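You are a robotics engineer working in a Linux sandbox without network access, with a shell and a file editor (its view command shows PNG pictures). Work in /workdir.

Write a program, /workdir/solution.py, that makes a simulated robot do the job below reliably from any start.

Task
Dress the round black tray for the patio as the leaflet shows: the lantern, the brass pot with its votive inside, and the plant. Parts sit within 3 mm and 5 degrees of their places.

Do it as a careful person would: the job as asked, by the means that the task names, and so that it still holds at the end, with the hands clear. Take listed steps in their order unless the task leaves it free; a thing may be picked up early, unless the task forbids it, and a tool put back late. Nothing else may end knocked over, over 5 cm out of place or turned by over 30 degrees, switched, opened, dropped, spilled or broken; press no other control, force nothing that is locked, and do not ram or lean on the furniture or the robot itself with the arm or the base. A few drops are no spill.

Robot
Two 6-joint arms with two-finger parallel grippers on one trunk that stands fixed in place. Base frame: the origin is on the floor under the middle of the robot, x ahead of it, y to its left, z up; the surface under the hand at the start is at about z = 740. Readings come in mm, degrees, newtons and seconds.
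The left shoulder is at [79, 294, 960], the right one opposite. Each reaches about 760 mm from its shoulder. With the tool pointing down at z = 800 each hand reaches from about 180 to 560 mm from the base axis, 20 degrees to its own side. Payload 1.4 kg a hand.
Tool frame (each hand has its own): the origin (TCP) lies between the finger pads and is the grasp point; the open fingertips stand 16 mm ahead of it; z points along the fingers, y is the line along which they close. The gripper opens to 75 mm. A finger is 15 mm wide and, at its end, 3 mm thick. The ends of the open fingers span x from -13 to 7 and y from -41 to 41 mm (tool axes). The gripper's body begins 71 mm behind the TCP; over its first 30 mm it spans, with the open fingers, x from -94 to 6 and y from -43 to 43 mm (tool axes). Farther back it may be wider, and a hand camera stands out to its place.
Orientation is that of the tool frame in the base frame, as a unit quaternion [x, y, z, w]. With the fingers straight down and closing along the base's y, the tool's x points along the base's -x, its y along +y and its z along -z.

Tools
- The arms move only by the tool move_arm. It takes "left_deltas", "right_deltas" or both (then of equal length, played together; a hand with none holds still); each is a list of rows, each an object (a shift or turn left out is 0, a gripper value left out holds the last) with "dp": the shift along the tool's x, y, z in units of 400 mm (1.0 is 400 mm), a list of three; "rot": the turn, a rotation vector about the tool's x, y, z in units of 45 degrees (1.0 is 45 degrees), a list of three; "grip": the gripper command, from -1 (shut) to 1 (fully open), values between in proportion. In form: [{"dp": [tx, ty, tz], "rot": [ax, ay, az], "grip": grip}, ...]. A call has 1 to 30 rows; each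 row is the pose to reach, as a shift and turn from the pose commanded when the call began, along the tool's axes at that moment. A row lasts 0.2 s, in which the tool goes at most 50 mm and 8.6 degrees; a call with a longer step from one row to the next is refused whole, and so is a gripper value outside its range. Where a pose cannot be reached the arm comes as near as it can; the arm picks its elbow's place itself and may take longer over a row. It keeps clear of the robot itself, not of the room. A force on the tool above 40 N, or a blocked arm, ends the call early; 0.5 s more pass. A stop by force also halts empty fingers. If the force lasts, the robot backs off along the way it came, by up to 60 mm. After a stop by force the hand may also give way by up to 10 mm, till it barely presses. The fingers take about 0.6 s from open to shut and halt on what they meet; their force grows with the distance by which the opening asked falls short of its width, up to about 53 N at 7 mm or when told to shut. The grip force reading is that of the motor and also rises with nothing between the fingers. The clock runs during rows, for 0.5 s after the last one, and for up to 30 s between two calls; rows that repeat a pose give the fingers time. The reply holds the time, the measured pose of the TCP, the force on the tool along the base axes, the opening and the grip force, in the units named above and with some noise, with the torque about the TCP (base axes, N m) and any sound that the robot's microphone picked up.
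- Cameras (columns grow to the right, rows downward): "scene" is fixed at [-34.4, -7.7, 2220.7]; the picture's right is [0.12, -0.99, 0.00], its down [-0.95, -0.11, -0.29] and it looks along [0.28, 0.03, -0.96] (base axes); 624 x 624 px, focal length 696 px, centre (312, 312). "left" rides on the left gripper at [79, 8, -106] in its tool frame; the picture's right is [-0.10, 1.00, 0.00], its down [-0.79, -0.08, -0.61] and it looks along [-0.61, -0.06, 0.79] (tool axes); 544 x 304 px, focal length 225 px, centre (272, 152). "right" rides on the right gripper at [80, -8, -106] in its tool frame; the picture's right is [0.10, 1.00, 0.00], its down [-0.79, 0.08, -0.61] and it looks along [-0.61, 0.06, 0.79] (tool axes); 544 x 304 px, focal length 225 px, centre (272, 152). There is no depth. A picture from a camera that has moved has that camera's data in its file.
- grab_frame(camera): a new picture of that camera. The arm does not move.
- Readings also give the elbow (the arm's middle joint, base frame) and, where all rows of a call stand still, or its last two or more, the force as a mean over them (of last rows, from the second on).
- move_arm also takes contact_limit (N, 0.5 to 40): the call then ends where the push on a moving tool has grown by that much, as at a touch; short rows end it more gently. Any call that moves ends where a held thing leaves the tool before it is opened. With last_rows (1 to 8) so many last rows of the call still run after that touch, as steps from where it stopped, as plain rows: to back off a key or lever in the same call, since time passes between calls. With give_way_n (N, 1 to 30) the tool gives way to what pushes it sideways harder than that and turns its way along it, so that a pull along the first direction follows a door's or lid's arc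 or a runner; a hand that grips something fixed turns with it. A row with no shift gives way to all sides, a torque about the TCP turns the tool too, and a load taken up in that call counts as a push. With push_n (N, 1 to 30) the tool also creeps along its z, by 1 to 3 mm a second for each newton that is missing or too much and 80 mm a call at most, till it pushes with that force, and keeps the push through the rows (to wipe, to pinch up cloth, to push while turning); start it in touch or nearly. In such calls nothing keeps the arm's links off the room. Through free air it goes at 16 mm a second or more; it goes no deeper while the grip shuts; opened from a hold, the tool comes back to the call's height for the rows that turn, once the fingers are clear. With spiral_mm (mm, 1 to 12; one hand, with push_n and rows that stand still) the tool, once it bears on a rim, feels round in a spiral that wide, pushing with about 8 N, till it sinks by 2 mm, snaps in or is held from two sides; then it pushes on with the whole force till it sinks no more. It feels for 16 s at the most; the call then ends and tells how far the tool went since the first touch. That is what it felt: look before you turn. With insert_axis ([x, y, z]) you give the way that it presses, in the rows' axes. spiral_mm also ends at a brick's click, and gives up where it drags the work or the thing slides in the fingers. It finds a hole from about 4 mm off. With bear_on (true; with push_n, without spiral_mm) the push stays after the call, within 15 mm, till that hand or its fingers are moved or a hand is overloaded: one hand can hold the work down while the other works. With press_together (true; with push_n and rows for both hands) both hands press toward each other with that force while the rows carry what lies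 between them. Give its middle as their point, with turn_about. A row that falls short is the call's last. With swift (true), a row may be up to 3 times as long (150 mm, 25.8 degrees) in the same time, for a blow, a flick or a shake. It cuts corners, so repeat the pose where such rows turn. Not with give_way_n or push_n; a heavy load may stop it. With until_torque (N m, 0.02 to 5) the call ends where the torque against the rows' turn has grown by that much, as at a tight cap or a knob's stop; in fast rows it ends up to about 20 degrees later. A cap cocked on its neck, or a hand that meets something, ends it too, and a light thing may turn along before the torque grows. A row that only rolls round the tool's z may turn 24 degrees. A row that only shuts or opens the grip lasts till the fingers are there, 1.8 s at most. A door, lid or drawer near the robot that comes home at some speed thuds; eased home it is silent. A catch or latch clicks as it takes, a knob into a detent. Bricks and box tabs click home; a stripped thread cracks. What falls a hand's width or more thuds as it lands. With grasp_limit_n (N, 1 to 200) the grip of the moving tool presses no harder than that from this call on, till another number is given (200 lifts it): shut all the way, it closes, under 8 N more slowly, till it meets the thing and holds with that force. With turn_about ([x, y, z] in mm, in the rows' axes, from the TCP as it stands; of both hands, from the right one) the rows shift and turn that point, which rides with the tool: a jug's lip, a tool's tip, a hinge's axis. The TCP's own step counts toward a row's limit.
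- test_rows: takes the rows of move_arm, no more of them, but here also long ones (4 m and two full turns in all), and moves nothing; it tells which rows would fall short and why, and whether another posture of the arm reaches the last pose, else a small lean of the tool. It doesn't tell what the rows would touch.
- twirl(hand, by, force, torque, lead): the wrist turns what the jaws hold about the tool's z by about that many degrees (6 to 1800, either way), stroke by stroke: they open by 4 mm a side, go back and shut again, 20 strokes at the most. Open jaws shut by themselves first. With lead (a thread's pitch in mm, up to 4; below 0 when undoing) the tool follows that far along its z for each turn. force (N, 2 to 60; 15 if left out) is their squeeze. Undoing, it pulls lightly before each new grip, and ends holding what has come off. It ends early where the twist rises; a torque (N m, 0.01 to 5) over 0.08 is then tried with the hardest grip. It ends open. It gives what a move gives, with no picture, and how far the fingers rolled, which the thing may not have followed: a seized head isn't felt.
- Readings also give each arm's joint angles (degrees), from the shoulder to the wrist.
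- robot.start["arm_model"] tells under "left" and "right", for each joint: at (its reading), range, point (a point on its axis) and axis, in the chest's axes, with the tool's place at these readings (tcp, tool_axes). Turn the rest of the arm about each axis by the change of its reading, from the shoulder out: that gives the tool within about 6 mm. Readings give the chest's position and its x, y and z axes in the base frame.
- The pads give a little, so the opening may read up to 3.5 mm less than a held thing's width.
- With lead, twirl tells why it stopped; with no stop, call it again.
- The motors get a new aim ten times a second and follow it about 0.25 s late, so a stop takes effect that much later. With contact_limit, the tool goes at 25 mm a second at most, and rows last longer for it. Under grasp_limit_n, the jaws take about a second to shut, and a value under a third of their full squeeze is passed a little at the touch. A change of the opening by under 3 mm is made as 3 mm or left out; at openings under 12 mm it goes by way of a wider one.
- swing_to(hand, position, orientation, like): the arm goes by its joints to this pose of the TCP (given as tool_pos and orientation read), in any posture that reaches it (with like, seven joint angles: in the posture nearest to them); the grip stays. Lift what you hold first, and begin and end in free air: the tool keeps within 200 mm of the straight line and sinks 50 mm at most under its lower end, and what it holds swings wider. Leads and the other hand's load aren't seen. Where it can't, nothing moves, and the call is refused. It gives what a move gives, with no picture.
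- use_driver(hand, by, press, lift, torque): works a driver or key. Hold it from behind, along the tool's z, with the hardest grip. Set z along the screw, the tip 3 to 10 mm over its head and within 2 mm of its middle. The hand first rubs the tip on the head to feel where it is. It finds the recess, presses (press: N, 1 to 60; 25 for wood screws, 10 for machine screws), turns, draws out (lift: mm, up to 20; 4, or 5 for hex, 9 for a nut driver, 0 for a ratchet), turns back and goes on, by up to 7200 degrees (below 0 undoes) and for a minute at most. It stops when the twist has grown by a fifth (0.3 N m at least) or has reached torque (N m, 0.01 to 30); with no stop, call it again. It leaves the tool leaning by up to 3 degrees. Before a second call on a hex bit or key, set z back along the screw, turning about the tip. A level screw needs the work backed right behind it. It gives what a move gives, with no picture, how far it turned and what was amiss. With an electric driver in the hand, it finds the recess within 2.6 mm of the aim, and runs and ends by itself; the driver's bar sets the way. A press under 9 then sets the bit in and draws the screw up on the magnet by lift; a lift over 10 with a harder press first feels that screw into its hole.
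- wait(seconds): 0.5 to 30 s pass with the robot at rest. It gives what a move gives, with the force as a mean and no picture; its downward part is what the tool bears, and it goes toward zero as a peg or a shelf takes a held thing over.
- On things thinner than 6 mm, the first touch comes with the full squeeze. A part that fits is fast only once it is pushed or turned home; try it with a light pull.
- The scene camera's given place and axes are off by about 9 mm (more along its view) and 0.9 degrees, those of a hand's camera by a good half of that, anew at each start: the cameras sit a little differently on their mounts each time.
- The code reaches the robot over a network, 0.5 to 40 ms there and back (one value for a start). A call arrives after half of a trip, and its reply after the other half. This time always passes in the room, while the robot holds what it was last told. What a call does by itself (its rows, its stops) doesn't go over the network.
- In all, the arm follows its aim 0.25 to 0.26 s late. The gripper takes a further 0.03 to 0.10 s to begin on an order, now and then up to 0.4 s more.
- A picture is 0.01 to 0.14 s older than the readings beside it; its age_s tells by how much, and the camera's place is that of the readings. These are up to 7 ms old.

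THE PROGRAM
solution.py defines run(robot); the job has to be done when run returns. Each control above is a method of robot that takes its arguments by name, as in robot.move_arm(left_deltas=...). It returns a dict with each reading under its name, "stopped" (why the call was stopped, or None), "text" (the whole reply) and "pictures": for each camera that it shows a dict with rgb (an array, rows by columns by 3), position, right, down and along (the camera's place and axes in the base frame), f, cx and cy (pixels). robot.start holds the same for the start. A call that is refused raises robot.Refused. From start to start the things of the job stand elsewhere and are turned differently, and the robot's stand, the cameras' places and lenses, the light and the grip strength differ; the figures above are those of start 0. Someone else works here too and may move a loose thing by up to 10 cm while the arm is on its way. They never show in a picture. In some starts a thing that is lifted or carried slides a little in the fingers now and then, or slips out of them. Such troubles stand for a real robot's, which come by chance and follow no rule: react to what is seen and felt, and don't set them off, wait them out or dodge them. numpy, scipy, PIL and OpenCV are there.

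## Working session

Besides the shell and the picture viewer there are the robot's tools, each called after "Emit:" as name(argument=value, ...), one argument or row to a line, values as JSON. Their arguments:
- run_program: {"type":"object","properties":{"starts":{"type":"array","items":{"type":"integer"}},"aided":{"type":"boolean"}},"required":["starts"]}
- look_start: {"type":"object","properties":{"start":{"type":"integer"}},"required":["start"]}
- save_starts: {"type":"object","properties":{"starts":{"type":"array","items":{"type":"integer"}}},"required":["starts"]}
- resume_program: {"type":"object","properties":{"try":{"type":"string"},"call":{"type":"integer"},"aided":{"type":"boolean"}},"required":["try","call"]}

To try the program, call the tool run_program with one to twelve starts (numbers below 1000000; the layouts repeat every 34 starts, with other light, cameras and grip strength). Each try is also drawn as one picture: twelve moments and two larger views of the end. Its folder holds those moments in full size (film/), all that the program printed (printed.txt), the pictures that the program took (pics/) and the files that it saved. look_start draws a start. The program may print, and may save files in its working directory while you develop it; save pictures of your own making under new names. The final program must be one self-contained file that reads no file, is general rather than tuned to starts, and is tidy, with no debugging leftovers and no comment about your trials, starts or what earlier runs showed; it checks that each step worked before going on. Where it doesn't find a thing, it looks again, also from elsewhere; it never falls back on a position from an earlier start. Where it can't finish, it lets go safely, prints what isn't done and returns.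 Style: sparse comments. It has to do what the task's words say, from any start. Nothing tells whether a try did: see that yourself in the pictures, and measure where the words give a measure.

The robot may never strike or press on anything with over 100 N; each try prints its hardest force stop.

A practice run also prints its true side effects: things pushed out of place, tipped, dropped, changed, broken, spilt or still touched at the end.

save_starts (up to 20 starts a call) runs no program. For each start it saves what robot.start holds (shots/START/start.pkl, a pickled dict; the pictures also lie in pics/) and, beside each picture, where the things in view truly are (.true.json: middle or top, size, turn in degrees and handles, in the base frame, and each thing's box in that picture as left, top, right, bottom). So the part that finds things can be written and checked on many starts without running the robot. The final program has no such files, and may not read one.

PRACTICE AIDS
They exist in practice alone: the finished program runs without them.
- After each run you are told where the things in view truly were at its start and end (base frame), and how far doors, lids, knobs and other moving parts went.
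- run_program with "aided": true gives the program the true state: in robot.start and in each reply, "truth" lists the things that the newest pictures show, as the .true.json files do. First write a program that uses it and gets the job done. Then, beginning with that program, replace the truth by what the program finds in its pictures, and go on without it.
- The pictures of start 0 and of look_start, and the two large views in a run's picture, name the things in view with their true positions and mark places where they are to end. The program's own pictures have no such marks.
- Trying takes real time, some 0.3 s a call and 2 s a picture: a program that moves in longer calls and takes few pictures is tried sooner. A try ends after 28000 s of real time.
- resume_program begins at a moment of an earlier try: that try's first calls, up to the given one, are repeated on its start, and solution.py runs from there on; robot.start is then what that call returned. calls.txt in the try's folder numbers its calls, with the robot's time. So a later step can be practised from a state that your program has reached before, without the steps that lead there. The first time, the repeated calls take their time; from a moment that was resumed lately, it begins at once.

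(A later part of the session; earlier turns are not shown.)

```bash
cd /workdir && cat src/e_scene.py
```

```text
# ---------------------------------------------------------------- the scene

SLIDES = (3, 3), (8, 9)
SHOVES = ((5, 5, .3), (.3, .3, 4)), ((12, 12, 1), (1, 1, 10))
LEAVES = 101.
SPRIG_RESTS = (23, [0]), (63, [0]), (45, [-20, 20, 40]), (107, [90])
SPRIG_PROBES = np.array(
    [(r, z, 0) for r, z in ((0, 72), (0, 86), (0, 101), (0, 116), (0, 130), (12, 85), (-12, 85), (13, 102), (-13, 102), (11, 119), (-11, 119))]
    + [(0, z, 1) for z in (4, 12, 20, 28, 36, 44, 52)]
    + [(r, z, 2) for r, z in ((28, 85), (-28, 85), (28, 115), (-28, 115), (0, 145), (14, 141), (-14, 141))]
    + [(r, z, 3) for r, z in ((0, -6), (9, 15), (-9, 15), (9, 35), (-9, 35), (12, 54), (-12, 54))], float)
SLAB = Shape([(-152, 0), (152, 0), (152, 68), (-152, 68)], depth=1040), shift(z=829)
PROP = Shape([(0, 0), (193, 0), (134, 265)], depth=250)
BOARD = np.array([(20, -210, 40), (20, 210, 40), (134, 210, 265), (134, -210, 265)], float)
TRUNK = Shape([(-130, 0), (50, 0), (50, 550), (-130, 550)], depth=280), shift(z=890)


class Scene:
    """All that is known about the arms and the things, and the ways to learn more by looking."""

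    def __init__(self, robot):
        self.robot, self.belief = robot, Belief()
        self.left, self.right = self.arms = [Arm(self, name) for name in ('left', 'right')]
        self.parts = {name: Thing(self.belief, name) for name in SHAPES if name not in ('hand', 'sprig')}
        self.sprigs = [Thing(self.belief, 'sprig') for _ in HOLES]
        self.tray, self.planter, self.leaflet = (self.parts[name] for name in ('tray', 'planter', 'leaflet'))
        self.wood = {}
        self.random = np.random.default_rng(0)

    def known(self):
        return [thing for thing in [*self.parts.values(), *self.sprigs] if thing.T is not None]

    def bodies(self, ignore=()):
        """Shapes and poses of the things and of the robot's stand."""
        things = [thing for thing in self.known() if thing not in ignore]
        return [(thing.shape, thing.pose()) for thing in things] + [(PROP, self.leaflet.T)] * (self.leaflet in things) + [SLAB]

    def other(self, arm):
        return self.right if arm is self.left else self.left

    def look(self, arm, *first):
        """Takes a picture and refines all estimates by it."""
        picture = self.robot.grab_frame(camera=arm.name)['pictures'][arm.name]
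        axes = Rotation.from_matrix(np.transpose([picture[k] for k in ('right', 'down', 'along')])).as_matrix()
        arm.moved(joints_for(arm.shoulder, pose(axes, picture['position']) @ inverse(arm.mount)))
        view = View(picture['rgb'], arm)
        dbg_view(self, view, 'before', first)
        if arm.hand_looks < 4 and arm.width > OPEN - 1 and not arm.held:
            self.see_hand(view)
        view.mask_hand()
        view.mask_arm(self.other(arm))
        eye = arm.camera()[:3, 3]
        rest = sorted(self.known(), key=lambda thing: norm(thing.spot() - eye) / thing.shape.radius ** .5)
        for thing in [*first, *(thing for thing in rest if thing not in first)]:
            self.track(view, thing, thing in first or thing.missed > 0)
        view.camera, view.q, view.lash = arm.camera(), arm.q, arm.lash
        dbg_view(self, view, 'after', first)
        return view

    def absorb(self, fit, relative, blur):
        H = np.linalg.solve(np.eye(6) + fit.H * blur ** 2, fit.H)

        def measure():
            T, J = relative()
            return gap(fit.T, T) + fit.rest, J

        self.belief.fuse(measure, H)

    def rest(self, thing, host, spot, play):
        """Takes into account that a thing stands flat on a spot of its host, within some play."""
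        def measure():
            left = np.r_[spot() - thing.spot(), np.cross(thing.pose()[:3, 2], [0, 0, 1])]
            return left, thing.jacobian() - lever(thing.spot() - host.spot()) @ host.jacobian() * [[1], [1], [1], [0], [0], [0]]

        self.belief.fuse(measure, np.diag(sigmas((play, play, .6), (.3, .3, 1e3)) ** -2))

    def see_hand(self, view):
        arm = view.arm

        def relative():
            lens, J = arm.lens(), np.zeros((6, len(self.belief.P)))
            J[:, arm.index[LENS]] = -both(lens).T @ lever(-lens[:3, 3])
            return inverse(lens), J

        T, J = relative()
        fit = view.fit(SHAPES['hand'], T, J @ self.belief.P @ J.T)
        dbg('hand', arm.name, fit and (fit.count, round(fit.match, 2)))
        if fit and fit.match > .6:
            self.absorb(fit, relative, sigmas(.25, .25))
            arm.hand_looks += 1

    def relative(self, arm, thing):
        """A thing's pose as an arm's camera sees it, and how that depends on the estimates."""
        camera = arm.camera()
        return inverse(camera) @ thing.pose(), both(camera).T @ (thing.jacobian() - arm.jacobian(thing.spot(), True))

    def in_front(self, arm, thing):
        back = inverse(arm.camera())
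        return [(shape, back @ T) for shape, T in self.bodies([thing])]

    def track(self, view, thing, follow=False):
        """Refines the estimates by one thing's outline. follow: also if it has moved a little."""
        arm = view.arm
        T, J = self.relative(arm, thing)
        if norm(T[:3, 3]) > 700 or not len(view.visible(thing.shape, T)):
            return None
        S, others = J @ self.belief.P @ J.T, self.in_front(arm, thing)
        fit, moved = view.fit(thing.shape, T, S, others, thing.shaded), None
        pivot = thing.holder.tool()[:3, 3] if thing.holder else thing.spot()
        axes = both(arm.camera()).T @ lever(thing.spot() - pivot)
        for slip in (SLIDES if thing.holder else SHOVES) if follow and fit and fit.count >= 24 else ():
            if fit.match < (.3 if thing is self.tray else .62):
                again = view.fit(thing.shape, T, S + axes * sigmas(*slip) ** 2 @ axes.T, others, thing.shaded)
                if again and again.match > max(.6, fit.match + .2) and again.count > .7 * fit.count:
                    dbg('moved', thing.name, fit.match, again.match, gap(again.T, fit.T) / sigmas(1, 1))
                    fit, moved = again, slip
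        if moved:
            thing.loosen(*moved, pivot)
        view.fits[thing] = fit
        if fit and fit.match > .45:
            self.absorb(fit, lambda: self.relative(arm, thing), sigmas((.2, .2, .4), .35))
            thing.missed = 0
        elif fit and fit.count >= 30 and fit.match < .25:
            thing.missed += 1
        return fit

    def revisit(self, views, thing):
        """Tracks a newly found thing in earlier pictures."""
        for view in views:
            arm = view.arm
            now = arm.q, arm.lash
            arm.moved(view.q)
            arm.lash = view.lash
            self.track(view, thing)
            view.camera = arm.camera()
            arm.moved(now[0])
            arm.lash = now[1]

    def colours(self, view):
        if not hasattr(view, 'masks'):
            view.masks = view.colours(self.wood.get(view.arm, 235 * WOOD))
        return view.masks

    def learn_wood(self, views):
        """The table's colour in an arm's camera, taken from around the tray."""
        found = []
        for view in views:
            ring = carry(inverse(view.camera), self.tray.spot() + circle(185, 0, np.arange(0, 6.28, .02)))
            found.extend(sample(view.rgb, pixels(ring))[view.shows(ring)])
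            vars(view).pop('masks', None)
        found = np.array(found, float)
        self.wood[views[0].arm] = np.median(found[found[:, 0] > 1.4 * found[:, 2]], axis=0)

    def candidates(self, views, shape, xs, ys, z=TABLE, yaws=None, blur=1.5, count=4):
        """The likeliest poses of a shape standing on a grid of places, best first."""
        x, y = grid(xs, ys)
        spots = np.c_[x, y, z + 0 * x]
        painted, seen = np.zeros((2, len(shape.paint) or 1, len(x)))
        for view, (k, (r, height, colour)) in itertools.product(views, enumerate(shape.paint)):
            ring = circle(r, height, np.arange(8) * np.pi / 4)
            points = carry(inverse(view.camera), spots[:, None] + ring)
            seen[k] += view.shows(points).mean(1)
            painted[k] += (sample(self.colours(view)[colour], pixels(points), cv2.INTER_NEAREST) * (points[..., Z] > 25)).mean(1)
        paint = (painted / (seen + .15) + .05).prod(0) ** (1 / len(painted)) if shape.paint else 1 + 0 * x
        for thing in self.known():
            if thing.name not in ('tray', 'sprig') and not thing.holder and z == TABLE:
                paint *= thing.shape.distance(carry(inverse(thing.T), spots + [0, 0, 2])) > shape.radius - 25
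        chosen = np.argsort(-paint)[:min((paint > .25).sum(), 16000)]
        scores = np.zeros((len(chosen), 1 if yaws is None else len(yaws)))
        for k in range(scores.shape[1] * bool(len(chosen))):
            total, weight = 0, .4
            for view in views:
                sight = view.camera[:3, 3] - spots[chosen]
                facing = np.arctan2(sight[:, Y], sight[:, X]) if yaws is None else yaws[k]
                edges = shape.sketch(yaws is None)
                poses = inverse(view.camera) @ shift(*spots[chosen].T) @ spin(Z, facing)
                score, shown = view.score(edges, poses, blur)
                near = np.clip(400 / norm(sight, axis=1), 0, 1) ** 2
                total, weight = total + near * (score * shown).mean(1), weight + near * shown.mean(1)
            scores[:, k] = total / weight * paint[chosen]
        found = []
        for i in np.argsort(-scores.max(1)) if len(chosen) else ():
            if all(norm(spots[chosen[i]] - T[:3, 3]) > 20 for T in found):
                found.append(shift(*spots[chosen[i]]) @ spin(Z, 0 if yaws is None else yaws[scores[i].argmax()]))
                dbg('  cand', spots[chosen[i]], round(scores[i].max(), 2), round(paint[chosen[i]], 2), level=2)
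                if len(found) == count:
                    break
        return found

    def turn_planter(self, views, T):
        """The planter's pose, turned so that its holes lie on those in the pictures."""
        poses = T @ spin(Z, np.arange(0, 90, 3) * RAD)
        dots = np.vstack([hole + circle(r, 0, np.arange(8) * np.pi / 4) for hole in HOLES for r in (3, 6)])
        total = 0
        for view in views:
            points = carry(inverse(view.camera) @ poses, dots)
            light = view.lab[..., 0]
            rough = abs(cv2.GaussianBlur(light, (0, 0), .6) - cv2.GaussianBlur(light, (0, 0), 2.5))
            clear = ~SHAPES['planter'].hides(carry(poses, dots).reshape(-1, 3) - T[:3, 3], view.camera[:3, 3] - T[:3, 3], 6., 3.)
            total = total + (np.minimum(sample(rough, pixels(points)), 8) * view.shows(points) * clear.reshape(len(poses), -1)).sum(1)
        return poses[np.argmax(total)]

    def find(self, thing, views, z=TABLE, near=None):
        """Searches pictures for a thing wherever it may stand. True if it was found."""
        xs, ys, yaws, blur, doubt = np.arange(130, 860, 4.), np.arange(-660, 720, 4.), None, 1.5, 5
        if thing is self.tray:
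            xs, ys, blur, doubt = np.arange(200, 640, 8.), np.arange(-260, 340, 8.), 4, 20
        elif thing is self.leaflet:
            x, y, _ = self.tray.spot()
            xs, ys, yaws, blur = x + np.arange(160, 330, 5.), y + np.arange(-240, 240, 7.), np.arange(-18, 19, 2) * RAD, 2
        elif thing.name == 'block':
            yaws, blur = np.arange(0, 90, 9) * RAD, 2
        if near is not None:
            xs, ys = xs[abs(xs - near[X]) < 170], ys[abs(ys - near[Y]) < 170]
        thing.T, thing.holder, best = None, None, (.5, None)
        for T in self.candidates(views, thing.shape, xs, ys, z, yaws, blur):
            if thing is self.planter:
                T = self.turn_planter(views, T)
            good, count = 0, 12
            for view in views:
                back = inverse(view.camera)
                S = both(back) * sigmas((doubt, doubt, doubt / 2), (doubt / 8, doubt / 8, 3)) ** 2 @ both(back).T
                others = [(shape, back @ there) for shape, there in self.bodies()]
                fit = norm((back @ T)[:3, 3]) < 700 and view.fit(thing.shape, back @ T, S, others)
                if fit:
                    good, count = good + fit.match * fit.count, count + fit.count
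            dbg('  try', thing.name, T[:3, 3], round(good / count, 2), count, level=2)
            if good / count > best[0] + .1 * (best[1] is not None):
                best = good / count, T
        if best[1] is not None:
            thing.put(best[1], sigmas((doubt, doubt, .15), (.1, .1, 5 * (thing is not self.tray))))
            self.revisit(sorted(views, key=lambda view: norm(view.camera[:3, 3] - thing.spot())), thing)
        dbg('find', thing.name, thing.T is not None and thing.spot(), round(best[0], 2))
        return thing.T is not None

    def greenery(self, view):
        """How green each pixel is, and the height of what may hide a sprig there."""
        rgb = cv2.GaussianBlur(np.float32(view.rgb), (0, 0), .8) * np.float32(WOOD / self.wood[view.arm])
        red, green, blue = cv2.split(rgb)
        excess = (green - np.maximum(red, blue)) / (green + red + .03)
        cover = np.where(view.free > 0, 0, 2000).astype(np.float32)
        back = inverse(view.camera)
        for shape, T in self.bodies([self.tray, *self.sprigs]):
            points = carry(T, subdivide(BOARD[[0, 1, 2, 3, 0]], 20) if shape is self.leaflet.shape else shape.skin)
            seen = carry(back, points)
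            seen = seen[seen[:, Z] > 15]
            if len(seen) > 2 and shape is not PROP:
                inside = cv2.fillConvexPoly(np.zeros_like(view.free), cv2.convexHull(np.int32(pixels(seen))), 1)
                cover = np.maximum(cover, np.float32(inside * points[:, Z].max()))
                excess -= inside * (.08 * (shape is self.planter.shape) + (shape is self.leaflet.shape))
        return np.clip((excess - .03) / .09, 0, 1) * view.free, cover

    @staticmethod
    def sprig_shares(maps, middles, axes):
        """The green share of the leaves, the stem and beside each, given the leaves' middle and the way the top points."""
        total, weight = np.zeros((2, 4, len(middles)))
        for view, (green, cover) in maps:
            eye = view.camera[:3, 3]
            across = unit(np.cross(axes, eye - middles))
            points = middles[:, None] + SPRIG_PROBES[:, :1] * across[:, None] + (SPRIG_PROBES[:, 1:2] - LEAVES) * axes[:, None]
            seen = carry(inverse(view.camera), points)
            uv = pixels(seen)
            value = sample(green, uv)
            counts = view.shows(seen) & ((value > .5) | (sample(cover, uv, cv2.INTER_NEAREST) < points[..., Z]))
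            near = np.clip(400 / norm(eye - middles, axis=1), 0, 1.3) ** 2
            for k in range(4):
                group = SPRIG_PROBES[:, 2] == k
                total[k] += near * (value * counts)[:, group].mean(1)
                weight[k] += near * counts[:, group].mean(1)
        return total / (weight + .12)

    def leafy(self, view, sprig):
        T = sprig.pose()
        shares = self.sprig_shares([(view, self.greenery(view))], (T @ [0, 0, LEAVES, 1])[None, :3], T[None, :3, 2])
        dbg('leafy', shares[:, 0])
        return shares[0, 0] > .55

    def sprig_score(self, maps, middles, axes):
        """How well sprigs fit the pictures. One that does not lie flat on the table needs something to rest on."""
        leaves, stem, by_leaves, by_stem = self.sprig_shares(maps, middles, axes)
        points = middles + np.array([0, 40, 70, 95])[:, None, None] * -axes
        room = np.min([shape.distance(carry(inverse(T), points)) for shape, T in self.bodies([self.leaflet, *self.sprigs])], 0)
        propped = (room[0] < 30) | (room[1:].min(0) < 10)
        raised = np.maximum(abs(middles[:, Z] - TABLE - 23), 80 * abs(axes[:, Z]))
        sunk = np.maximum(np.maximum(TABLE + 2 - points[3, :, Z], TABLE + 20 - points[0, :, Z]), np.minimum(16 - room[0], 20))
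        return (leaves * (.6 + .6 * stem - .35 * by_stem - .3 * by_leaves)
                - np.clip(.015 * (raised - 3), 0, np.where(propped, .06, .4)) - .015 * np.maximum(sunk, 0))

    def find_sprigs(self, views, sprigs):
        """Searches pictures for these sprigs; those that do not show become unknown."""
        maps = [(view, self.greenery(view)) for view in views]
        random = np.random.default_rng(0)
        x, y = grid(np.arange(130, 870, 7.), np.arange(-700, 330, 7.))

        def erase(sprig):
            for view, (green, cover) in maps:
                seen = carry(inverse(view.camera) @ sprig.pose(), sprig.shape.skin * [1.1, 1.1, 1])
                for part in (seen[sprig.shape.skin[:, Z] > 60], seen[sprig.shape.skin[:, Z] < 65]):
                    if part[:, Z].min() > 15:
                        hull = cv2.convexHull(np.int32(pixels(part)))
                        cv2.fillConvexPoly(green, hull, 0)
                        cv2.fillConvexPoly(cover, hull, 2000)

        def likeliest(height, rises):
            spots, total, weight = np.c_[x, y, TABLE + height + 0 * x], 0, .3
            for view, (green, cover) in maps:
                seen = carry(inverse(view.camera), spots)
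                value = sample(cv2.blur(green, (7, 7)), pixels(seen))
                counts = view.shows(seen) & ((value > .4) | (sample(cover, pixels(seen), cv2.INTER_NEAREST) < spots[:, Z]))
                total, weight = total + value * counts, weight + counts
            heading, rise = grid(np.arange(0, 360, 8 if rises != [90] else 360) * RAD, np.array(rises) * RAD)
            middles = spots[np.argsort(-total / weight)[:240]][random.permutation(240)[:150 // len(rises)]].repeat(len(rise), 0)
            axes = np.tile(circle(np.cos(rise), np.sin(rise), heading), (len(middles) // len(rise), 1))
            free = [1, 1, rises != [0]]
            for mm, share, keep in ((5, .12, 25), (3, .07, 10), (1.5, .03, 3)):
                best = np.argsort(-self.sprig_score(maps, middles, axes))[:keep].repeat(600 // keep)
                middles = middles[best] + random.normal(size=(len(best), 3)) * mm * free
                axes = unit(axes[best] + random.normal(size=(len(best), 3)) * share * free)
            scores = self.sprig_score(maps, middles, axes)
            return scores.max(), middles[scores.argmax()], axes[scores.argmax()]

        for sprig in self.sprigs:
            if sprig in sprigs:
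                sprig.T = sprig.holder = None
            elif sprig.T is not None:
                erase(sprig)
        for sprig in sprigs:
            score, middle, axis = max((likeliest(*rest) for rest in SPRIG_RESTS), key=lambda found: found[0])
            dbg('sprig', middle - 32 * axis, axis, score)
            if score < .5:
                return
            flat = abs(axis[Z]) < .01
            sprig.put(along(axis, middle - LEAVES * axis), sigmas((4, 4, 2), (1.5, 1.5, 3)) if flat else sigmas(4, 3))
            self.revisit(views, sprig)
            erase(sprig)
```

```bash
cd /workdir && cat src/f_plan.py src/g_hands.py
```

```text
# ---------------------------------------------------------------- planning

POST = Shape([(0, 0), (52, 0), (52, 125), (0, 125)])
GUARD = Shape([(-156, 0), (156, 0), (156, 63), (-156, 63)], depth=850)
LOW_ZONE = Shape([(-150, 0), (170, 0), (170, 38), (-150, 38)], depth=500)
TALL_ZONE = Shape([(0, 0), (300, 0), (300, 300), (0, 300)], depth=500)
PARKED = np.array([72, -5, 95, 80, 0, 0]) * RAD


class Planner(Scene):
    """Collision-free moves and places to look from."""

    def solids(self, ignore=()):
        """The things, the robot's own stand and the neighbours' stretches of the table."""
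        zones = [] if self.tray.T is None else [(LOW_ZONE, 0, 800), (TALL_ZONE, 190, 920)]
        return self.bodies(ignore) + [TRUNK] + [(zone, shift(*self.tray.spot() + [x, y * side, 0])) for zone, x, y in zones for side in (1, -1)]

    def clearance(self, arm, q, opening=None, ignore=(), floor=TABLE, alone=False):
        """The least distance to anything, for each row of joint readings. alone: as if it had no load and no partner."""
        centres, radii, T = arm.balls(q, arm.width if opening is None else opening)
        big = radii >= 15
        as_read = carry(shift(z=-797) @ chain(arm.shoulder, q)[0], hand_dots(OPEN))
        guard = 4 * (GUARD.distance(as_read) - np.maximum(radii[9:], 6.5) - 6).min(-1)
        if arm.held and not alone:
            skin = carry(T @ arm.held.T, arm.held.shape.skin)
            centres, radii = np.concatenate([centres, skin], -2), np.r_[radii, np.zeros(skin.shape[-2])]
            big = np.r_[big, np.arange(skin.shape[-2]) % 9 == 0]
        room = (centres[..., Z] - radii).min(-1) - floor
        room = np.where(room > 0, room * (1 + 2 * alone), room)
        for shape, there in self.solids([arm.held, *ignore]):
            room = np.minimum(room, (shape.distance(carry(inverse(there), centres)) - radii).min(-1) + shape.give)
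        post = POST.distance(centres[..., 8:, :] - arm.shoulder + [0, 0, 70]) - radii[8:]
        own = norm(centres[..., 8:, :][..., big[8:], None, :] - centres[..., None, :4, :], axis=-1) - radii[8:][big[8:], None] - 38
        room = np.min([room, guard, post.min(-1), own.min((-1, -2))], 0)
        if alone:
            return room
        theirs, sizes, _ = self.other(arm).balls(self.other(arm).q, self.other(arm).width)
        keep = (sizes >= 15) | (np.arange(len(sizes)) % 6 == 0)
        few = big | (np.arange(len(radii)) % 6 == 0)
        apart = norm(centres[..., few, None, :] - theirs[keep], axis=-1) - radii[few, None] - sizes[keep] - 20
        return np.minimum(room, apart.min((-1, -2)))

    @staticmethod
    def leg(arm, a, b):
        """Joint readings from a to b: straight and without tipping the hand, if the arm can."""
        ends = arm.links(np.array([a, b]))[0]
        f = np.linspace(0, 1, int(max(norm(ends[1, :3, 3] - ends[0, :3, 3]) / 14, abs(b - a).max() / (4 * RAD))) + 3)[:, None]
        plain = a + f * (b - a)
        R = arm.links(plain)[0][:, :3, :3]
        up = (R @ unit(ends[0, 2, :3] * (1 - f) + ends[1, 2, :3] * f)[..., None])[..., 0]
        level = arm.solve(pose(turn(np.cross(up, [0, 0, 1])) @ R, ends[0, :3, 3] * (1 - f) + ends[1, :3, 3] * f))
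        level[[0, -1]] = a, b
        smooth = within(level[1:-1], -RAD).all() and abs(np.diff(level, axis=0)).max() < 12 * RAD
        return level if smooth else plain

    @staticmethod
    def raised(arm, q, height):
        """Readings that put the tool this much higher, as straight above as the arm can."""
        T = arm.links(q)[0]
        inward = unit((arm.shoulder - T[:3, 3]) * [1, 1, 0])
        for back in (0, 15, 40):
            higher = arm.solve(shift(*inward * back + [0, 0, height]) @ T)
            if within(higher):
                return higher
        return np.clip(q - [0, height / 450, 0, 0, 0, 0], LOW, HIGH)

    def route(self, arm, goal, opening=None, margin=14.):
        """The shortest low way to these readings that keeps clear, as a list of legs."""
        ends = np.array([arm.q, goal])
        spots = arm.links(ends)[0][:, :3, 3]
        floor = TABLE + 14
        at_ends = self.clearance(arm, ends, opening, floor=floor)
        checked = {}

        def free(a, b):
            key = a.tobytes() + b.tobytes()
            if key not in checked:
                leg = self.leg(arm, a, b)
                T = arm.links(leg)[0]
                needed = margin
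                for k in (0, 1):
                    away = np.maximum(norm(T[:, :3, 3] - spots[k], axis=1), 100 * abs(leg - ends[k]).max(1))
                    aside = norm(T[:, :2, 3] - spots[k, :2], axis=1) + 60 * abs(leg - ends[k])[:, [0, 4, 5]].max(1)
                    needed = np.minimum(needed, at_ends[k] - 2 + .08 * away + .3 * aside)
                checked[key] = leg if (self.clearance(arm, leg, opening, floor=floor) >= needed).all() else None
            return checked[key]

        def attempt(stops):
            stops = [q for k, q in enumerate(stops) if k == 0 or abs(q - stops[k - 1]).max() > 1e-4]
            legs = []
            for a, b in zip(stops, stops[1:]):
                legs.append(free(a, b))
                if legs[-1] is None:
                    return None
            return legs

        top = spots[:, Z].max()
        heights = [(0, 0)] + sorted({tuple(np.maximum(z - spots[:, Z], 0)) for z in np.r_[
            spots[:, Z].min() + np.arange(15, top - spots[:, Z].min(), 25), top + np.array([0, 15, 30, 50, 75, 105, 140, 190])]})
        stages = [[self.raised(arm, q, h) if h > 1 else q for q, h in zip(ends, pair)] for pair in heights]
        for a, b in stages:
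            legs = attempt([arm.q, a, b, goal])
            if legs is not None:
                return legs
        random = np.random.default_rng(0)
        starts = [a for a, _ in stages if attempt([arm.q, a]) is not None]
        stops = [b for _, b in stages if attempt([b, goal]) is not None]
        for k in range(260):
            a, b = starts[random.integers(len(starts))], stops[random.integers(len(stops))]
            f = random.uniform()
            via = a + f * (b - a) + random.normal(size=6) * (6 + k / 8) * RAD
            if within(via) and (not arm.held or arm.links(via)[0][2, :3] @ arm.tool()[2, :3] > .9 - k / 600):
                legs = attempt([arm.q, a, via, b, goal])
                if legs is not None:
                    return legs
        raise Trouble(f'no free way for the {arm.name} arm')

    def go(self, arm, goal, opening=None):
        """Moves to these readings, and sets the empty fingers on the way."""
        legs = self.route(arm, goal, None if opening is None else max(opening, arm.width))
        dbg('go', arm.name, len(legs), arm.links(goal)[0][:3, 3], goal / RAD, level=2)
        if legs:
            arm.travel(legs, 26. if arm.held else 42., opening)
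        elif opening is not None:
            arm.grip(opening)

    def park(self, arm):
        goal = PARKED * [arm.side, 1, 1, 1, 1, 1]
        if abs(goal - arm.q).max() > 3 * RAD:
            self.go(arm, goal, None if arm.held else OPEN)

    @staticmethod
    def strain(q):
        """A cost for postures near the joints' limits or with the arm stretched out."""
        spare = np.minimum(q - LOW, HIGH - q)
        spare[..., 2] = np.minimum(spare[..., 2], q[..., 2] - 24 * RAD)
        return (np.maximum(1 - spare / (22 * RAD), 0) ** 2).sum(-1) + .15 * (q[..., 4:] ** 2).sum(-1)

    def viewpoints(self, arm, probes, distance, slant=15., bearing=None, twist=None, row=62, lowest=0., through=()):
        """Readings at which these points show well above the fingers, at about this distance and slant; best first."""
        spot = probes.mean(0)
        home = np.arctan2(*(arm.shoulder - spot)[1::-1])
        d, tilt, around, roll = grid(distance * np.array([.85, 1, 1.2, 1.5]), np.arange(0, 80, 9) * RAD,
                                     np.arange(0, 360, 20) * RAD, np.array([0, -30, 30, -60, 60, -90, 90, -125, 125, 180]) * RAD)
        aimed = shift(*spot) @ spin(Z, home + around + np.pi) @ spin(Y, np.pi - tilt) @ shift(z=-d) @ spin(Z, roll + np.pi / 2)
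        tools = aimed @ spin(X, np.arctan2(row - CENTRE[1], FOCAL)) @ inverse(arm.lens())
        q = arm.solve(tools)
        cost = abs(tilt / RAD - slant) / 14 + 3.5 * abs(np.log(d / distance)) + self.strain(q) + .4 * norm(q - arm.q, axis=1)
        if bearing is not None:
            cost += 3 * np.sin(tilt) * abs(wrap(home + around - bearing))
        if twist is not None:
            cost += 3 * abs(q[:, 5] - twist)
        order = np.argsort(cost)
        order = order[within(q[order], 2 * RAD) & (tools[order, Z, 3] > lowest)]
        centres, radii, _ = self.other(arm).balls(self.other(arm).q, self.other(arm).width)
        for first in range(0, len(order), 60):
            batch = order[first:first + 60]
            for k in batch[self.clearance(arm, q[batch], OPEN) > 18]:
                eye = aimed[k, :3, 3]
                ray = np.linspace(probes, eye, 25).reshape(-1, 3)
                if (norm(ray[:, None] - centres, axis=2) > radii + 6).all() and not any(
                        shape.hides(carry(inverse(T), probes), (inverse(T) @ np.r_[eye, 1])[:3], 12., 1.).any() for shape, T in self.bodies(through)):
                    yield q[k]

    def view_from(self, arm, spot, distance, slant=15., **wishes):
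        """Moves the camera to where it sees a spot."""
        self.go_to_any(arm, self.viewpoints(arm, spot + circle(18, 0, np.arange(4) * np.pi / 2), distance, slant, **wishes))

    def go_to_any(self, arm, goals):
        for goal in itertools.islice(goals, 6):
            try:
                return self.go(arm, goal, None if arm.held else OPEN)
            except Trouble as trouble:
                dbg('no way', trouble)
        raise Trouble(f'the {arm.name} camera finds no place to look from')


# ---------------------------------------------------------------- handling

AROUND = spin(Z, np.arange(0, 360, 10) * RAD)


class Hold:
    """A way to hold a thing: tool poses in its frame, each with a cost, to be turned about its axis."""

    def __init__(self, grasps, width, depth, newtons, least=None, spare=26):
        self.grasps, self.width, self.depth, self.newtons = grasps, width, depth, newtons
        self.least, self.opening = least or max(width - 6, 1), min(width + spare, OPEN)


def upright_hold(wall, width, tips, top, newtons):
    """By a wall of this radius, or with 0 across the middle, from the height of the tips up to the top."""
    grasps = []
    for pitch, side in itertools.product(np.array([-35, -25, -15, 0, 8, 16, 24, 32, 40, 48]) * RAD, (1, -1) if wall else (0,)):
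        T = spin(Y, np.pi - pitch)
        pad = carry(T, subdivide(FINGER[:7] * [1, 0, 1], 1))
        lift = tips - pad[:, Z].min()
        inside = pad[pad[:, Z] + lift < top, X]
        middle = (inside.min() + inside.max()) / 2 if wall else carry(T, np.array([[-1., 0, 7]]))[0, X]
        across = side * (wall - np.ptp(inside) ** 2 / 16 / wall) if wall else 0
        grasps.append((shift(-middle, across, lift) @ T, ((pitch - 13 * RAD) / (30 * RAD)) ** 2))
    return Hold(grasps, width, top - tips, newtons)


def sprig_grasp(height, slant, deep=6):
    return shift(z=height) @ spin(Y, np.pi - slant * RAD) @ shift(1, 0, -deep)


HOLDS = {'planter': upright_hold(53.7, 5.2, 80.5, 97, 200), 'pot': upright_hold(50.5, 4, 38, 61.5, 200),
         'sleeve': upright_hold(51.1, 5.8, 124, 149.5, 200), 'lantern base': upright_hold(0, 56.4, 10.5, 27.5, 35),
         'votive': upright_hold(0, 40, 21, 43.5, 20), 'candle': upright_hold(0, 46, 52, 90, 25),
         'pot lid': upright_hold(0, 16, 29, 44.5, 35), 'lantern lid': upright_hold(0, 22, 27.5, 42.5, 35),
         'sprig': Hold([(sprig_grasp(70 + slant / 3, slant), (slant - 48) / 16) for slant in (48, 55, 62, 69, 76)], 37, 34, 8, 27, 27)}
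BY_LEAVES = Hold([(sprig_grasp(100, side * slant), abs(slant - 90) / 40)
                  for slant in (30, 50, 70, 90, 110, 130, 150) for side in (1, -1)], 37, 34, 8, 27, 27)
BY_STEM = Hold([(sprig_grasp(height, side * slant, 8), 1 + abs(slant - 90) / 40) for side in (1, -1)
                for height, slant in ((14, 55), (22, 72), (32, 90), (42, 108), (46, 125), (46, 145))], 7, 16, 15, 2, 22)


class Seat:
    """Where a part belongs: on its host, so far down inside a rim, and to be brought in from so high."""

    def __init__(self, host, offset, depth=0., clear=0., leeway=1.):
        self.host, self.offset, self.depth, self.hover = host, np.array(offset), depth, max(clear + 12, depth + 30)
        self.leeway = leeway + bool(depth)

    def spot(self):
        return self.host.spot() + (self.host.pose()[:3, :3] @ self.offset if self.host.name == 'planter' else self.offset)

    def miss(self, thing):
        """How far a thing is beside and above its seat."""
        off = thing.spot() - self.spot()
        dbg('over', thing.name, off, thing.tilt() / RAD)
        return norm(off[:2]), off[Z]


class Hands(Planner):
    """Picking parts up and setting them down."""

    def __init__(self, robot):
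        super().__init__(robot)
        self.setbacks = 0

    def sighted(self, view, thing, least=.5):
        fit = view.fits.get(thing)
        if thing in self.sprigs and (not fit or fit.count < 28):
            return self.leafy(view, thing)
        return bool(fit and fit.match > least)

    @staticmethod
    def backed(tools, way):
        """Tool poses drawn back this far, as near to straight up as the plane of the fingers allows."""
        across = tools[..., :3, 1]
        return pose(tools[..., :3, :3], tools[..., :3, 3] + way * unit([0, 0, 1] - across * across[..., 2:]))

    def stand_cost(self, arm, tools, rise, opening, thing):
        """How awkward it is to come down to each of these tool poses. After setbacks, chance has a say."""
        q = arm.solve(self.backed(tools, np.array([0, rise / 2, rise])[:, None, None]))
        cost = np.where(within(q, 2 * RAD).all(0) & (tools[:, Z, Z] < .1), self.strain(q[0]) + .3 * self.strain(q[2]), np.inf)
        for k in np.array_split(np.flatnonzero(np.isfinite(cost)), np.isfinite(cost).sum() // 40 + 1):
            if len(k):
                room = self.clearance(arm, q[:, k], opening, [thing], TABLE, True).min(0)
                cost[k] += np.where(room > 1.5, np.maximum(1 - room / 20, 0) ** 2 * 5, np.inf)
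        return cost + self.random.uniform(0, .7 * min(self.setbacks, 3), len(cost))

    def take_cost(self, arm, thing, hold, grasp):
        return self.stand_cost(arm, thing.pose() @ AROUND @ grasp, hold.depth + 25, hold.opening, thing)

    def seat_cost(self, arm, thing, seat, grasp):
        hold = HOLDS[thing.name]
        tools = shift(*seat.spot() + [0, 0, 10 * (thing.name == 'sprig')]) @ AROUND @ grasp
        return tools, self.stand_cost(arm, tools, max(seat.hover, hold.depth + 12), hold.width + 10, thing)

    def choose(self, thing, seat, arms):
        """The cost, arm and grasp of the best way to take a thing that also suits its seat, if it has one."""
        hold, options = HOLDS[thing.name], [(np.inf, None, None)]
        for arm, (grasp, dislike) in itertools.product(arms, hold.grasps):
            cost = self.take_cost(arm, thing, hold, grasp) + dislike
            if seat and np.isfinite(cost).any():
                leaving = self.seat_cost(arm, thing, seat, grasp)[1]
                cost += 1.5 * (np.tile(leaving.reshape(4, -1).min(0), 4) if thing is self.planter else leaving.min())
            options.append((cost.min(), arm, AROUND[cost.argmin()] @ grasp))
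        cost, arm, grasp = min(options, key=lambda option: option[0])
        dbg('choose', thing.name, arm and arm.name, cost, 'pitch', arm and np.arccos(-grasp[2, 2]) / RAD)
        return cost, arm, grasp

    def take(self, arm, thing, hold, grasp):
        """Grips a thing and lifts it, making sure at each stage that it is still there."""
        start = thing.pose()

        def confirm(least):
            if not self.sighted(self.look(arm, thing), thing, least) or norm(thing.spot() - start[:3, 3]) > 20:
                thing.missed += 1
                raise Trouble(f'the {thing.name} is not where it was')

        self.park(self.other(arm))
        self.go(arm, arm.solve(self.backed(start @ grasp, hold.depth + 25)), hold.opening)
        arm.hold = hold
        for way in (hold.depth + 4, 0):
            confirm(.45)
            arm.glide(self.backed(thing.pose() @ grasp, way), 3.)
        thing.shaded = True
        confirm(.35)
        dbg('at grasp', gap(arm.tool(), thing.pose() @ grasp) / sigmas(1, 1))
        if norm(gap(arm.tool(), thing.pose() @ grasp)[:3]) > 7:
            raise Trouble(f'the fingers are not around the {thing.name}')
        arm.grip(0, hold.newtons)
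        dbg('gripped', thing.name, arm.width)
        thing.loosen((2, 2, .7), (1.5, 1.5, 3), arm.tool()[:3, 3])
        self.look(arm, thing)
        if not arm.grips():
            raise Trouble(f'the {thing.name} is not in the fingers')
        thing.hand_to(arm)
        arm.glide(shift(z=45 if thing.name == 'sprig' else 24) @ arm.tool(), 3., touching=True)
        self.check_load(arm, .6, 2)
        dbg('lifted', thing.name, arm.width, gap(thing.T, inverse(grasp)) / sigmas(1, 1))

    def check_load(self, arm, mm, degrees, *others, eye=None):
        """Looks how the held thing lies in the fingers now."""
        thing = arm.held
        thing.loosen(mm, degrees, arm.tool()[:3, 3])
        self.look(eye or arm, *others, thing)
        if not arm.grips() or thing.missed > 1:
            raise Trouble(f'the {thing.name} has slipped')
        for other in others:
            if other.missed:
                raise Trouble(f'the {other.name} is not where it was')

    def aim(self, arm, tool, spot):
        """The tool pose near this one in which the held thing stands upright on a spot."""
        now = tool @ arm.held.T
        R = turn(np.cross(now[:3, 2], [0, 0, 1])) @ now[:3, :3]
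        if arm.held is self.planter:
            R = turn([0, 0, -wrap(np.arctan2(R[1, 0], R[0, 0]), np.pi / 2)]) @ R
        return pose(R, spot) @ inverse(arm.held.T)

    def approach(self, arm, seat):
        """The best tool pose for setting the held thing down."""
        tools, cost = self.seat_cost(arm, arm.held, seat, inverse(arm.held.T))
        cost += .1 * np.nan_to_num(abs(arm.solve(tools) - arm.q)[:, 5])
        if arm.held is self.planter and seat.leeway < 5:
            cost[np.arange(len(cost)) % 9 > 0] = np.inf
        if not np.isfinite(cost).any():
            raise Trouble(f'the {arm.held.name} cannot be brought to its place')
        return tools[cost.argmin()]

    def lower(self, arm, seat):
        """Brings the held part down on its seat, again and again until it sits right."""
        thing, tool = arm.held, self.approach(arm, seat)

        def move(height):
            arm.glide(self.aim(arm, tool, seat.spot() + [0, 0, height]), 1.2, touching=min(height, thing.spot()[Z] - seat.spot()[Z]) < seat.depth + 1)
            self.check_load(arm, .2, .5, seat.host)
            return seat.miss(thing)

        self.go(arm, arm.solve(shift(z=seat.hover) @ tool))
        self.check_load(arm, .3, .7, seat.host)
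        move(seat.depth + 14)
        for attempt in range(7):
            for more in (0, .3, .6, .9) if seat.depth else (2, 4):
                if move(seat.depth + 4)[0] < 1 + more:
                    break
            beside, above = move(-1)
            if above > 1.5 and beside < seat.leeway:
                beside, above = move(-2.5)
            if beside < seat.leeway + .12 * attempt and above < 3 and thing.tilt() < 3 * RAD:
                return
        raise Trouble(f'the {thing.name} does not go into its place')

    def let_go(self, arm):
        """Opens the fingers and draws them clear."""
        thing, hold = arm.held, arm.hold
        if thing:
            thing.hand_to(None)
        arm.grip(min(hold.width + 13, OPEN) if thing else hold.opening)
        if thing:
            thing.loosen(1.5, 1.5)
        arm.hold = None
        arm.glide(self.backed(arm.tool(), hold.depth + 12), 4.)
        return thing and self.look(arm, thing)

    def set_aside(self, arm, avoid=None):
        """Stands the held part on a free stretch of the table."""
        x, y = grid(np.arange(-60, 260, 40.), arm.side * np.arange(230, 480, 40.))
        spots = self.tray.spot() + np.c_[x, y, 0 * x]
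        room = np.min([shape.distance(carry(inverse(T), spots + [0, 0, 10])) for shape, T in self.solids([arm.held])], 0) - arm.held.shape.radius
        worth = np.minimum(room, 70) - .05 * norm(spots - arm.held.spot(), axis=1)
        if avoid:
            worth += .3 * np.minimum(norm(spots - avoid.spot(), axis=1), 300)
        for k in np.argsort(-worth):
            seat = Seat(self.tray, spots[k] - self.tray.spot(), leeway=10)
            if room[k] > 12 and self.seat_cost(arm, arm.held, seat, inverse(arm.held.T))[1].min() < 6:
                tool = self.approach(arm, seat)
                self.go(arm, arm.solve(self.aim(arm, tool, spots[k] + [0, 0, 25])))
                self.check_load(arm, .5, 1)
                arm.glide(self.aim(arm, tool, spots[k] - [0, 0, 1.5]), 1.5, touching=True)
                return self.let_go(arm)
        raise Trouble(f'there is no free place for the {arm.held.name}')
```

```bash
cd /workdir && cat src/h_sprigs.py src/i_job.py
```

```text
# ---------------------------------------------------------------- sprigs

SPRIG_DEPTH = 34.


class Gardener(Hands):
    """Sprigs are planted with a slanted grip on their leaves, while the other hand watches."""

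    def holes(self):
        """The planter's holes as seats, the farthest first."""
        seats = [Seat(self.planter, hole - [0, 0, SPRIG_DEPTH], SPRIG_DEPTH, SPRIG_DEPTH + 22) for hole in HOLES]
        return sorted(seats, key=lambda seat: -seat.spot() @ [2, 1, 0])

    def beds(self, arm, sprig):
        """Free places on the table from which a sprig is easily taken for planting, with their costs."""
        x, y, heading = grid(np.arange(-120, 200, 40.), np.arange(-450, -190, 40.), np.arange(0, 360, 20) * RAD)
        beds = shift(*(self.tray.spot() + np.c_[x, y, 22.5 + 0 * x]).T) @ spin(Z, heading) @ spin(Y, np.pi / 2) @ shift(z=-LEAVES)
        skin = carry(beds, sprig.shape.skin)
        room = np.min([shape.distance(carry(inverse(T), skin)).min(1) for shape, T in self.solids([sprig])], 0)
        beds, room = beds[room > 15], room[room > 15]
        cost = self.stand_cost(self.right, beds @ HOLDS['sprig'].grasps[1][0], 60, OPEN, sprig) + 3 * np.maximum(1 - room / 50, 0)
        best = np.argsort(cost)[:min(120, np.isfinite(cost).sum())]
        return beds[best], cost[best]

    def laying(self, arm, sprig, hold, grasp, beds):
        """The cost and tool pose of the best way to lay a sprig down with this grasp."""
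        tools = np.vstack([beds[0] @ grasp, beds[0] @ spin(Z, np.pi) @ grasp])
        cost = self.stand_cost(arm, tools, hold.depth + 20, hold.width + 14, sprig) + np.tile(beds[1], 2)
        return (cost.min(), tools[cost.argmin()]) if len(cost) else (np.inf, None)

    def rearrangement(self, arm, sprig):
        """The cost, hold and grasp of the best way to lay a sprig out better."""
        beds, options = self.beds(arm, sprig), [(np.inf, None, None)]
        for hold in (BY_LEAVES, BY_STEM):
            for grasp, dislike in hold.grasps:
                taking = self.take_cost(arm, sprig, hold, grasp)
                if np.isfinite(taking).any():
                    cost = taking.min() + self.laying(arm, sprig, hold, grasp, beds)[0] + dislike
                    options.append((cost, hold, AROUND[taking.argmin()] @ grasp))
        return min(options, key=lambda option: option[0])

    def lay_down(self, arm):
        """Lays the held sprig on a free stretch of the table."""
        sprig, grasp = arm.held, inverse(arm.held.T)
        grasp = spin(Z, -np.arctan2(-grasp[X, Y], grasp[Y, Y])) @ grasp
        cost, tool = self.laying(arm, sprig, arm.hold, grasp, self.beds(arm, sprig))
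        if not np.isfinite(cost):
            raise Trouble('there is no free place for the sprig')
        self.go(arm, arm.solve(shift(z=25) @ tool))
        self.check_load(arm, 1, 2)
        lowest = carry(tool @ sprig.T, sprig.shape.skin)[:, Z].min()
        arm.glide(shift(z=TABLE - lowest) @ tool, 2., touching=True)
        self.let_go(arm)
        sprig.loosen((8, 8, 1), (1, 1, 3))

    def lookouts(self, arm, tool, mouth):
        """Readings for the other arm to watch a hole from, from two sides if there is room."""
        watcher, now = self.other(arm), arm.q
        probes = mouth + np.array([[0, 0, 2], [0, 0, 14], [0, 0, 30]])
        arm.q = arm.solve(self.aim(arm, tool, mouth + [0, 0, 3]))
        posts = [list(itertools.islice(self.viewpoints(watcher, probes, 175, 48, bearing * RAD, row=70), 4)) for bearing in (60, 200, 135)]
        arm.q = now
        return [some for some in posts if some]

    def plant(self, arm, seat):
        """Sets the held sprig into a hole. It is let go only once it has gone well in."""
        sprig, watcher, tool = arm.held, self.other(arm), self.approach(arm, seat)

        def move(height, aside=0.):
            touching = min(height, sprig.spot()[Z] - seat.spot()[Z] - SPRIG_DEPTH) < 1
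            arm.glide(self.aim(arm, tool, seat.spot() + aside + [0, 0, SPRIG_DEPTH + height]), 1.2, touching)
            self.check_load(arm, .15, .7 + touching, self.planter, eye=watcher)
            beside, above = seat.miss(sprig)
            return beside, above - SPRIG_DEPTH

        def enters(depth):
            beside, above = move(-depth)
            return beside < 2.5 and above < 4 - depth

        aside = 7 * unit((seat.spot() - self.planter.spot()) * [1, 1, 0])
        posts = self.lookouts(arm, tool, seat.spot() + [0, 0, SPRIG_DEPTH])
        self.go(arm, arm.solve(self.aim(arm, tool, seat.spot() + aside + [0, 0, SPRIG_DEPTH + 32])))
        self.check_load(arm, 1, 3, self.planter)
        for some in posts or [[]]:
            self.go_to_any(watcher, some)
            self.check_load(arm, 0, 0, self.planter, eye=watcher)
            seat.miss(sprig)  # dbg
        move(12, aside)
        for attempt in range(6):
            if attempt:
                move(5)
                self.go_to_any(watcher, posts[attempt % len(posts)])
                self.check_load(arm, .6, 2, self.planter, eye=watcher)
            move(6)
            for more in (0, .2, .4, .6):
                if move(3 - more)[0] < 1 + more:
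                    break
            if enters(9) and enters(21):
                break
        else:
            raise Trouble('the sprig does not go into its hole')
        sprig.hand_to(None)
        arm.grip(50)
        arm.hold = None
        sprig.put(shift(*seat.spot()), sigmas((1, 1, 3), 3))
        arm.glide(arm.tool() @ shift(z=-45), 4.)
        view = self.look(watcher, self.planter, sprig)
        self.park(watcher)
        return view


# ---------------------------------------------------------------- the job

FLOOR = 5.
SWEEP = (660, 110, 30), (630, 380, 25), (440, 440, 5), (430, 240, 5), (270, 360, 0)
SEARCH_ORDER = 'leaflet', 'planter', 'sleeve', 'pot', 'lantern base', 'lantern lid', 'pot lid', 'candle', 'votive', 'block'


class Job(Gardener):
    """The leaflet's steps, each checked and tried again if it went wrong."""

    def __init__(self, robot):
        super().__init__(robot)
        tray, pot, base, sleeve = (self.parts[name] for name in ('tray', 'pot', 'lantern base', 'sleeve'))
        plan = circle(85, FLOOR, np.array([-85, 155, 35]) * RAD)
        self.seats = {'planter': Seat(tray, plan[0]), 'pot': Seat(tray, plan[1]), 'lantern base': Seat(tray, plan[2]),
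                      'votive': Seat(pot, (0, 0, 5), 7.5, 57), 'candle': Seat(base, (0, 0, 7), 20.5),
                      'sleeve': Seat(base, (0, 0, 7), 8.5, 90),
                      'pot lid': Seat(pot, (0, 0, 54.7), 7), 'lantern lid': Seat(sleeve, (0, 0, 142.7), 7)}
        self.placed = {}

    def survey(self, arm, spots, distance=400):
        views = []
        for x, y, slant in spots:
            self.view_from(arm, np.array([x, y, TABLE]), distance, slant, row=75, lowest=990, through=self.known())
            views.append(self.look(arm))
        return views

    def sweep(self, arm, jitter=0.):
        """Pictures of an arm's side of the table."""
        self.park(self.other(arm))
        spots = np.array(SWEEP) * [1, arm.side, 1] + [0, 40, 0]
        return self.survey(arm, spots + self.random.normal(size=spots.shape) * [jitter, jitter, 0], 400 - jitter)

    def calibrate(self, arm):
        """Looks at the tray from several sides."""
        self.park(self.other(arm))
        views = []
        for slant, twist in (20, 0), (10, 55), (28, -50), (5, -20), (35, 20), (15, 80):
            spot = np.array([400, 45 + 40 * arm.side, TABLE]) if self.tray.T is None else self.tray.spot()
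            self.view_from(arm, spot, 370, slant, twist=twist * arm.side * RAD, row=95, lowest=975, through=self.known())
            views.append(self.look(arm, *[self.tray] * (self.tray.T is not None)))
            if self.tray.T is None:
                self.find(self.tray, views[-1:])
            if sum(self.sighted(view, self.tray) for view in views) == 3:
                self.learn_wood(views)
                return views
        self.tray.T = None
        raise Trouble('the tray was not found')

    def explore(self):
        views = []
        for arm in self.arms:
            views += self.calibrate(arm)[:1] + self.sweep(arm)
        for more in (True, True, False):
            for name in SEARCH_ORDER:
                if self.parts[name].T is None:
                    self.find(self.parts[name], views)
            self.find_sprigs([view for view in views if view.arm is self.right], [sprig for sprig in self.sprigs if sprig.T is None])
            if len(self.known()) == len(self.parts) + len(self.sprigs) or not more:
                return
            views = self.sweep(self.right, 40) + self.sweep(self.left, 40)

    def nearest_arm(self, spot):
        return min(self.arms, key=lambda arm: norm((arm.shoulder - spot) * [0, 1, 0] + [0, 30, 0]))

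    def rise(self, arm):
        """Lifts a hand straight up, above all that may stand where it is not expected."""
        height = TABLE + 200 - arm.tool()[Z, 3]
        if height > 0:
            self.go(arm, self.raised(arm, arm.q, height))

    def search(self, thing):
        """Looks for a lost thing: around where it last was, then over the whole table."""
        last, thing.T = None if thing.T is None else thing.pose() @ [0, 0, thing.shape.height / 2, 1], None

        def spotted(views, near=None):
            if thing in self.sprigs:
                self.find_sprigs(views, [thing])
                return thing.T is not None
            return self.find(thing, views, near=near) or self.find(thing, views, TABLE + FLOOR, self.tray.spot())

        for arm in self.arms:
            self.rise(arm)
        if last is not None:
            arm, views = self.nearest_arm(last[:3]), []
            self.park(self.other(arm))
            for dx, dy in (0, 0), (70, 70), (-70, -70), (70, -70), (-70, 70):
                views += self.survey(arm, [(last[X] + dx, last[Y] + dy, 5)], 330)
                if len(views) > 1 and spotted(views, last):
                    return
        views = []
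        for arm in self.arms:
            views += self.sweep(arm, 30) + self.survey(arm, [(*self.tray.spot()[:2], 10)])
        if not spotted(views):
            raise Trouble(f'the {thing.name} was not found')

    def inspect(self, thing, distance=210):
        """Looks at a thing from close by, and finds it again if it has gone."""
        wanted = 1 + (thing in self.sprigs)
        for slant in 15, 32, 5, 40, 22:
            if thing.T is None or thing.missed > 1:
                self.search(thing)
            spot = (thing.pose() @ [0, 0, 60 if thing in self.sprigs else thing.shape.height, 1])[:3]
            arm = self.nearest_arm(spot)
            self.park(self.other(arm))
            self.view_from(arm, spot, distance, slant, through=[thing])
            missed = thing.missed
            if self.sighted(self.look(arm, thing), thing):
                thing.missed, wanted = 0, wanted - 1
            else:
                thing.missed = max(thing.missed, missed + 1)
            if not wanted:
                return
        raise Trouble(f'the {thing.name} cannot be made out')

    def make_room(self, thing, seat):
        """Moves a neighbour that is in the way, or else the thing itself, to a free place."""
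        loose = [other for other in self.known() if other.name in self.seats and other not in self.placed]
        for other in sorted(loose, key=lambda other: norm(other.spot() - thing.spot()) or np.inf):
            if other is not thing:
                T, other.T = other.T, None
                helps, other.T = self.choose(thing, seat, self.arms)[1], T
            if (other is thing or helps) and self.choose(other, None, self.arms)[1]:
                self.inspect(other)
                _, arm, grasp = self.choose(other, None, self.arms)
                if arm:
                    self.take(arm, other, HOLDS[other.name], grasp)
                    return self.set_aside(arm, thing)
        raise Trouble(f'the {thing.name} is out of reach')

    def sits(self, thing, seat):
        """Whether a part that has been let go is in its place."""
        if abs(seat.miss(thing)[1]) > 3.5 or thing.tilt() > 3.5 * RAD:
            return False
        self.rest(thing, seat.host, seat.spot, 1. if seat.depth else 100.)
        twist = wrap(np.arctan2(thing.T[Y, X], thing.T[X, X]), np.pi / 2) if thing is self.planter else 0
        return seat.miss(thing)[0] < seat.leeway + .8 + .15 * self.setbacks and abs(twist) < 2.5 * RAD

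    def fit_part(self, name):
        thing, seat = self.parts[name], self.seats[name]
        if seat.host.missed:
            self.inspect(seat.host, 210 + seat.host.shape.radius)
        self.inspect(thing)
        if not self.choose(thing, seat, self.arms)[1]:
            self.make_room(thing, seat)
            self.inspect(thing)
        _, arm, grasp = self.choose(thing, seat, self.arms)
        if not arm:
            raise Trouble(f'the {name} is out of reach')
        self.take(arm, thing, HOLDS[name], grasp)
        self.lower(arm, seat)
        view = self.let_go(arm)
        if not seat.depth or not self.sighted(view, thing):
            self.view_from(arm, thing.spot() + [0, 0, thing.shape.height], 300 - 90 * bool(seat.depth), 0, row=85, through=[thing, seat.host])
            view = self.look(arm, seat.host, thing)
        if not (self.sighted(view, thing, .4) and self.sits(thing, seat)):
            raise Trouble(f'the {name} is not in its place')
        self.placed[thing] = seat
        dbg('placed', name)

    def fit_sprig(self, seat):
        arm, loose = self.right, [sprig for sprig in self.sprigs if sprig not in self.placed]
        for sprig in loose:
            if sprig.T is not None and sprig.missed:
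                self.inspect(sprig)
        if all(sprig.T is None for sprig in loose):
            self.search(loose[0])
        loose = [sprig for sprig in loose if sprig.T is not None]
        cost, sprig = min(((self.choose(sprig, seat, [arm])[0], sprig) for sprig in loose), key=lambda option: option[0])
        if cost > 7 + self.setbacks:
            better, other = min(((self.rearrangement(arm, sprig)[0], sprig) for sprig in loose), key=lambda option: option[0])
            if np.isfinite(better):
                sprig = other
                self.inspect(sprig)
                _, hold, grasp = self.rearrangement(arm, sprig)
                dbg('rearrange', better, hold is BY_STEM)
                if hold:
                    self.take(arm, sprig, hold, grasp)
                    self.lay_down(arm)
        self.inspect(sprig)
        grasp = self.choose(sprig, seat, [arm])[2]
        if grasp is None:
            raise Trouble('no sprig is within reach')
        self.take(arm, sprig, HOLDS['sprig'], grasp)
        if not self.leafy(self.plant(arm, seat), sprig):
            self.inspect(sprig)
        if seat.miss(sprig)[0] > 4 or sprig.tilt() > 10 * RAD:
            raise Trouble('a sprig is not in its hole')
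        sprig.put(shift(*seat.spot()), sigmas(1, 2))
        self.placed[sprig] = seat
        dbg('placed sprig')

    def free_hands(self):
        """Puts down what the hands hold and draws them back."""
        for arm, gently in itertools.product(self.arms, (True, True, False)):
            try:
                if arm.held and arm.grips() and gently:
                    self.lay_down(arm) if arm.held in self.sprigs else self.set_aside(arm)
                elif arm.hold:
                    if arm.held:
                        arm.held.missed = 1
                    self.let_go(arm)
            except Trouble as trouble:
                dbg('TROUBLE in recovery', trouble)

    def persist(self, step, *arguments):
        """Tries a step until it has worked."""
        for self.setbacks in range(8):
            try:
                return step(*arguments)
            except Trouble as trouble:
                dbg('TROUBLE', trouble)
                last = trouble
                self.free_hands()
        raise last

    def dress(self):
        self.persist(self.explore)
        for name in self.seats:
            self.persist(self.fit_part, name)
        for seat in self.holes():
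            self.persist(self.fit_sprig, seat)

    def finish(self):
        for arm in self.arms:
            try:
                self.park(arm)
            except Trouble as trouble:
                print(f'Not parked: {trouble}.')
        missing = [name for name in self.seats if self.parts[name] not in self.placed] + ['sprig' for sprig in self.sprigs if sprig not in self.placed]
        print(f'Not in place: {", ".join(missing)}.' if missing else 'The tray is dressed.')


def run(robot):
    job = Job(robot)
    try:
        job.dress()
    except Trouble as trouble:
        print(f'Stopped: {trouble}.')
    job.finish()
```

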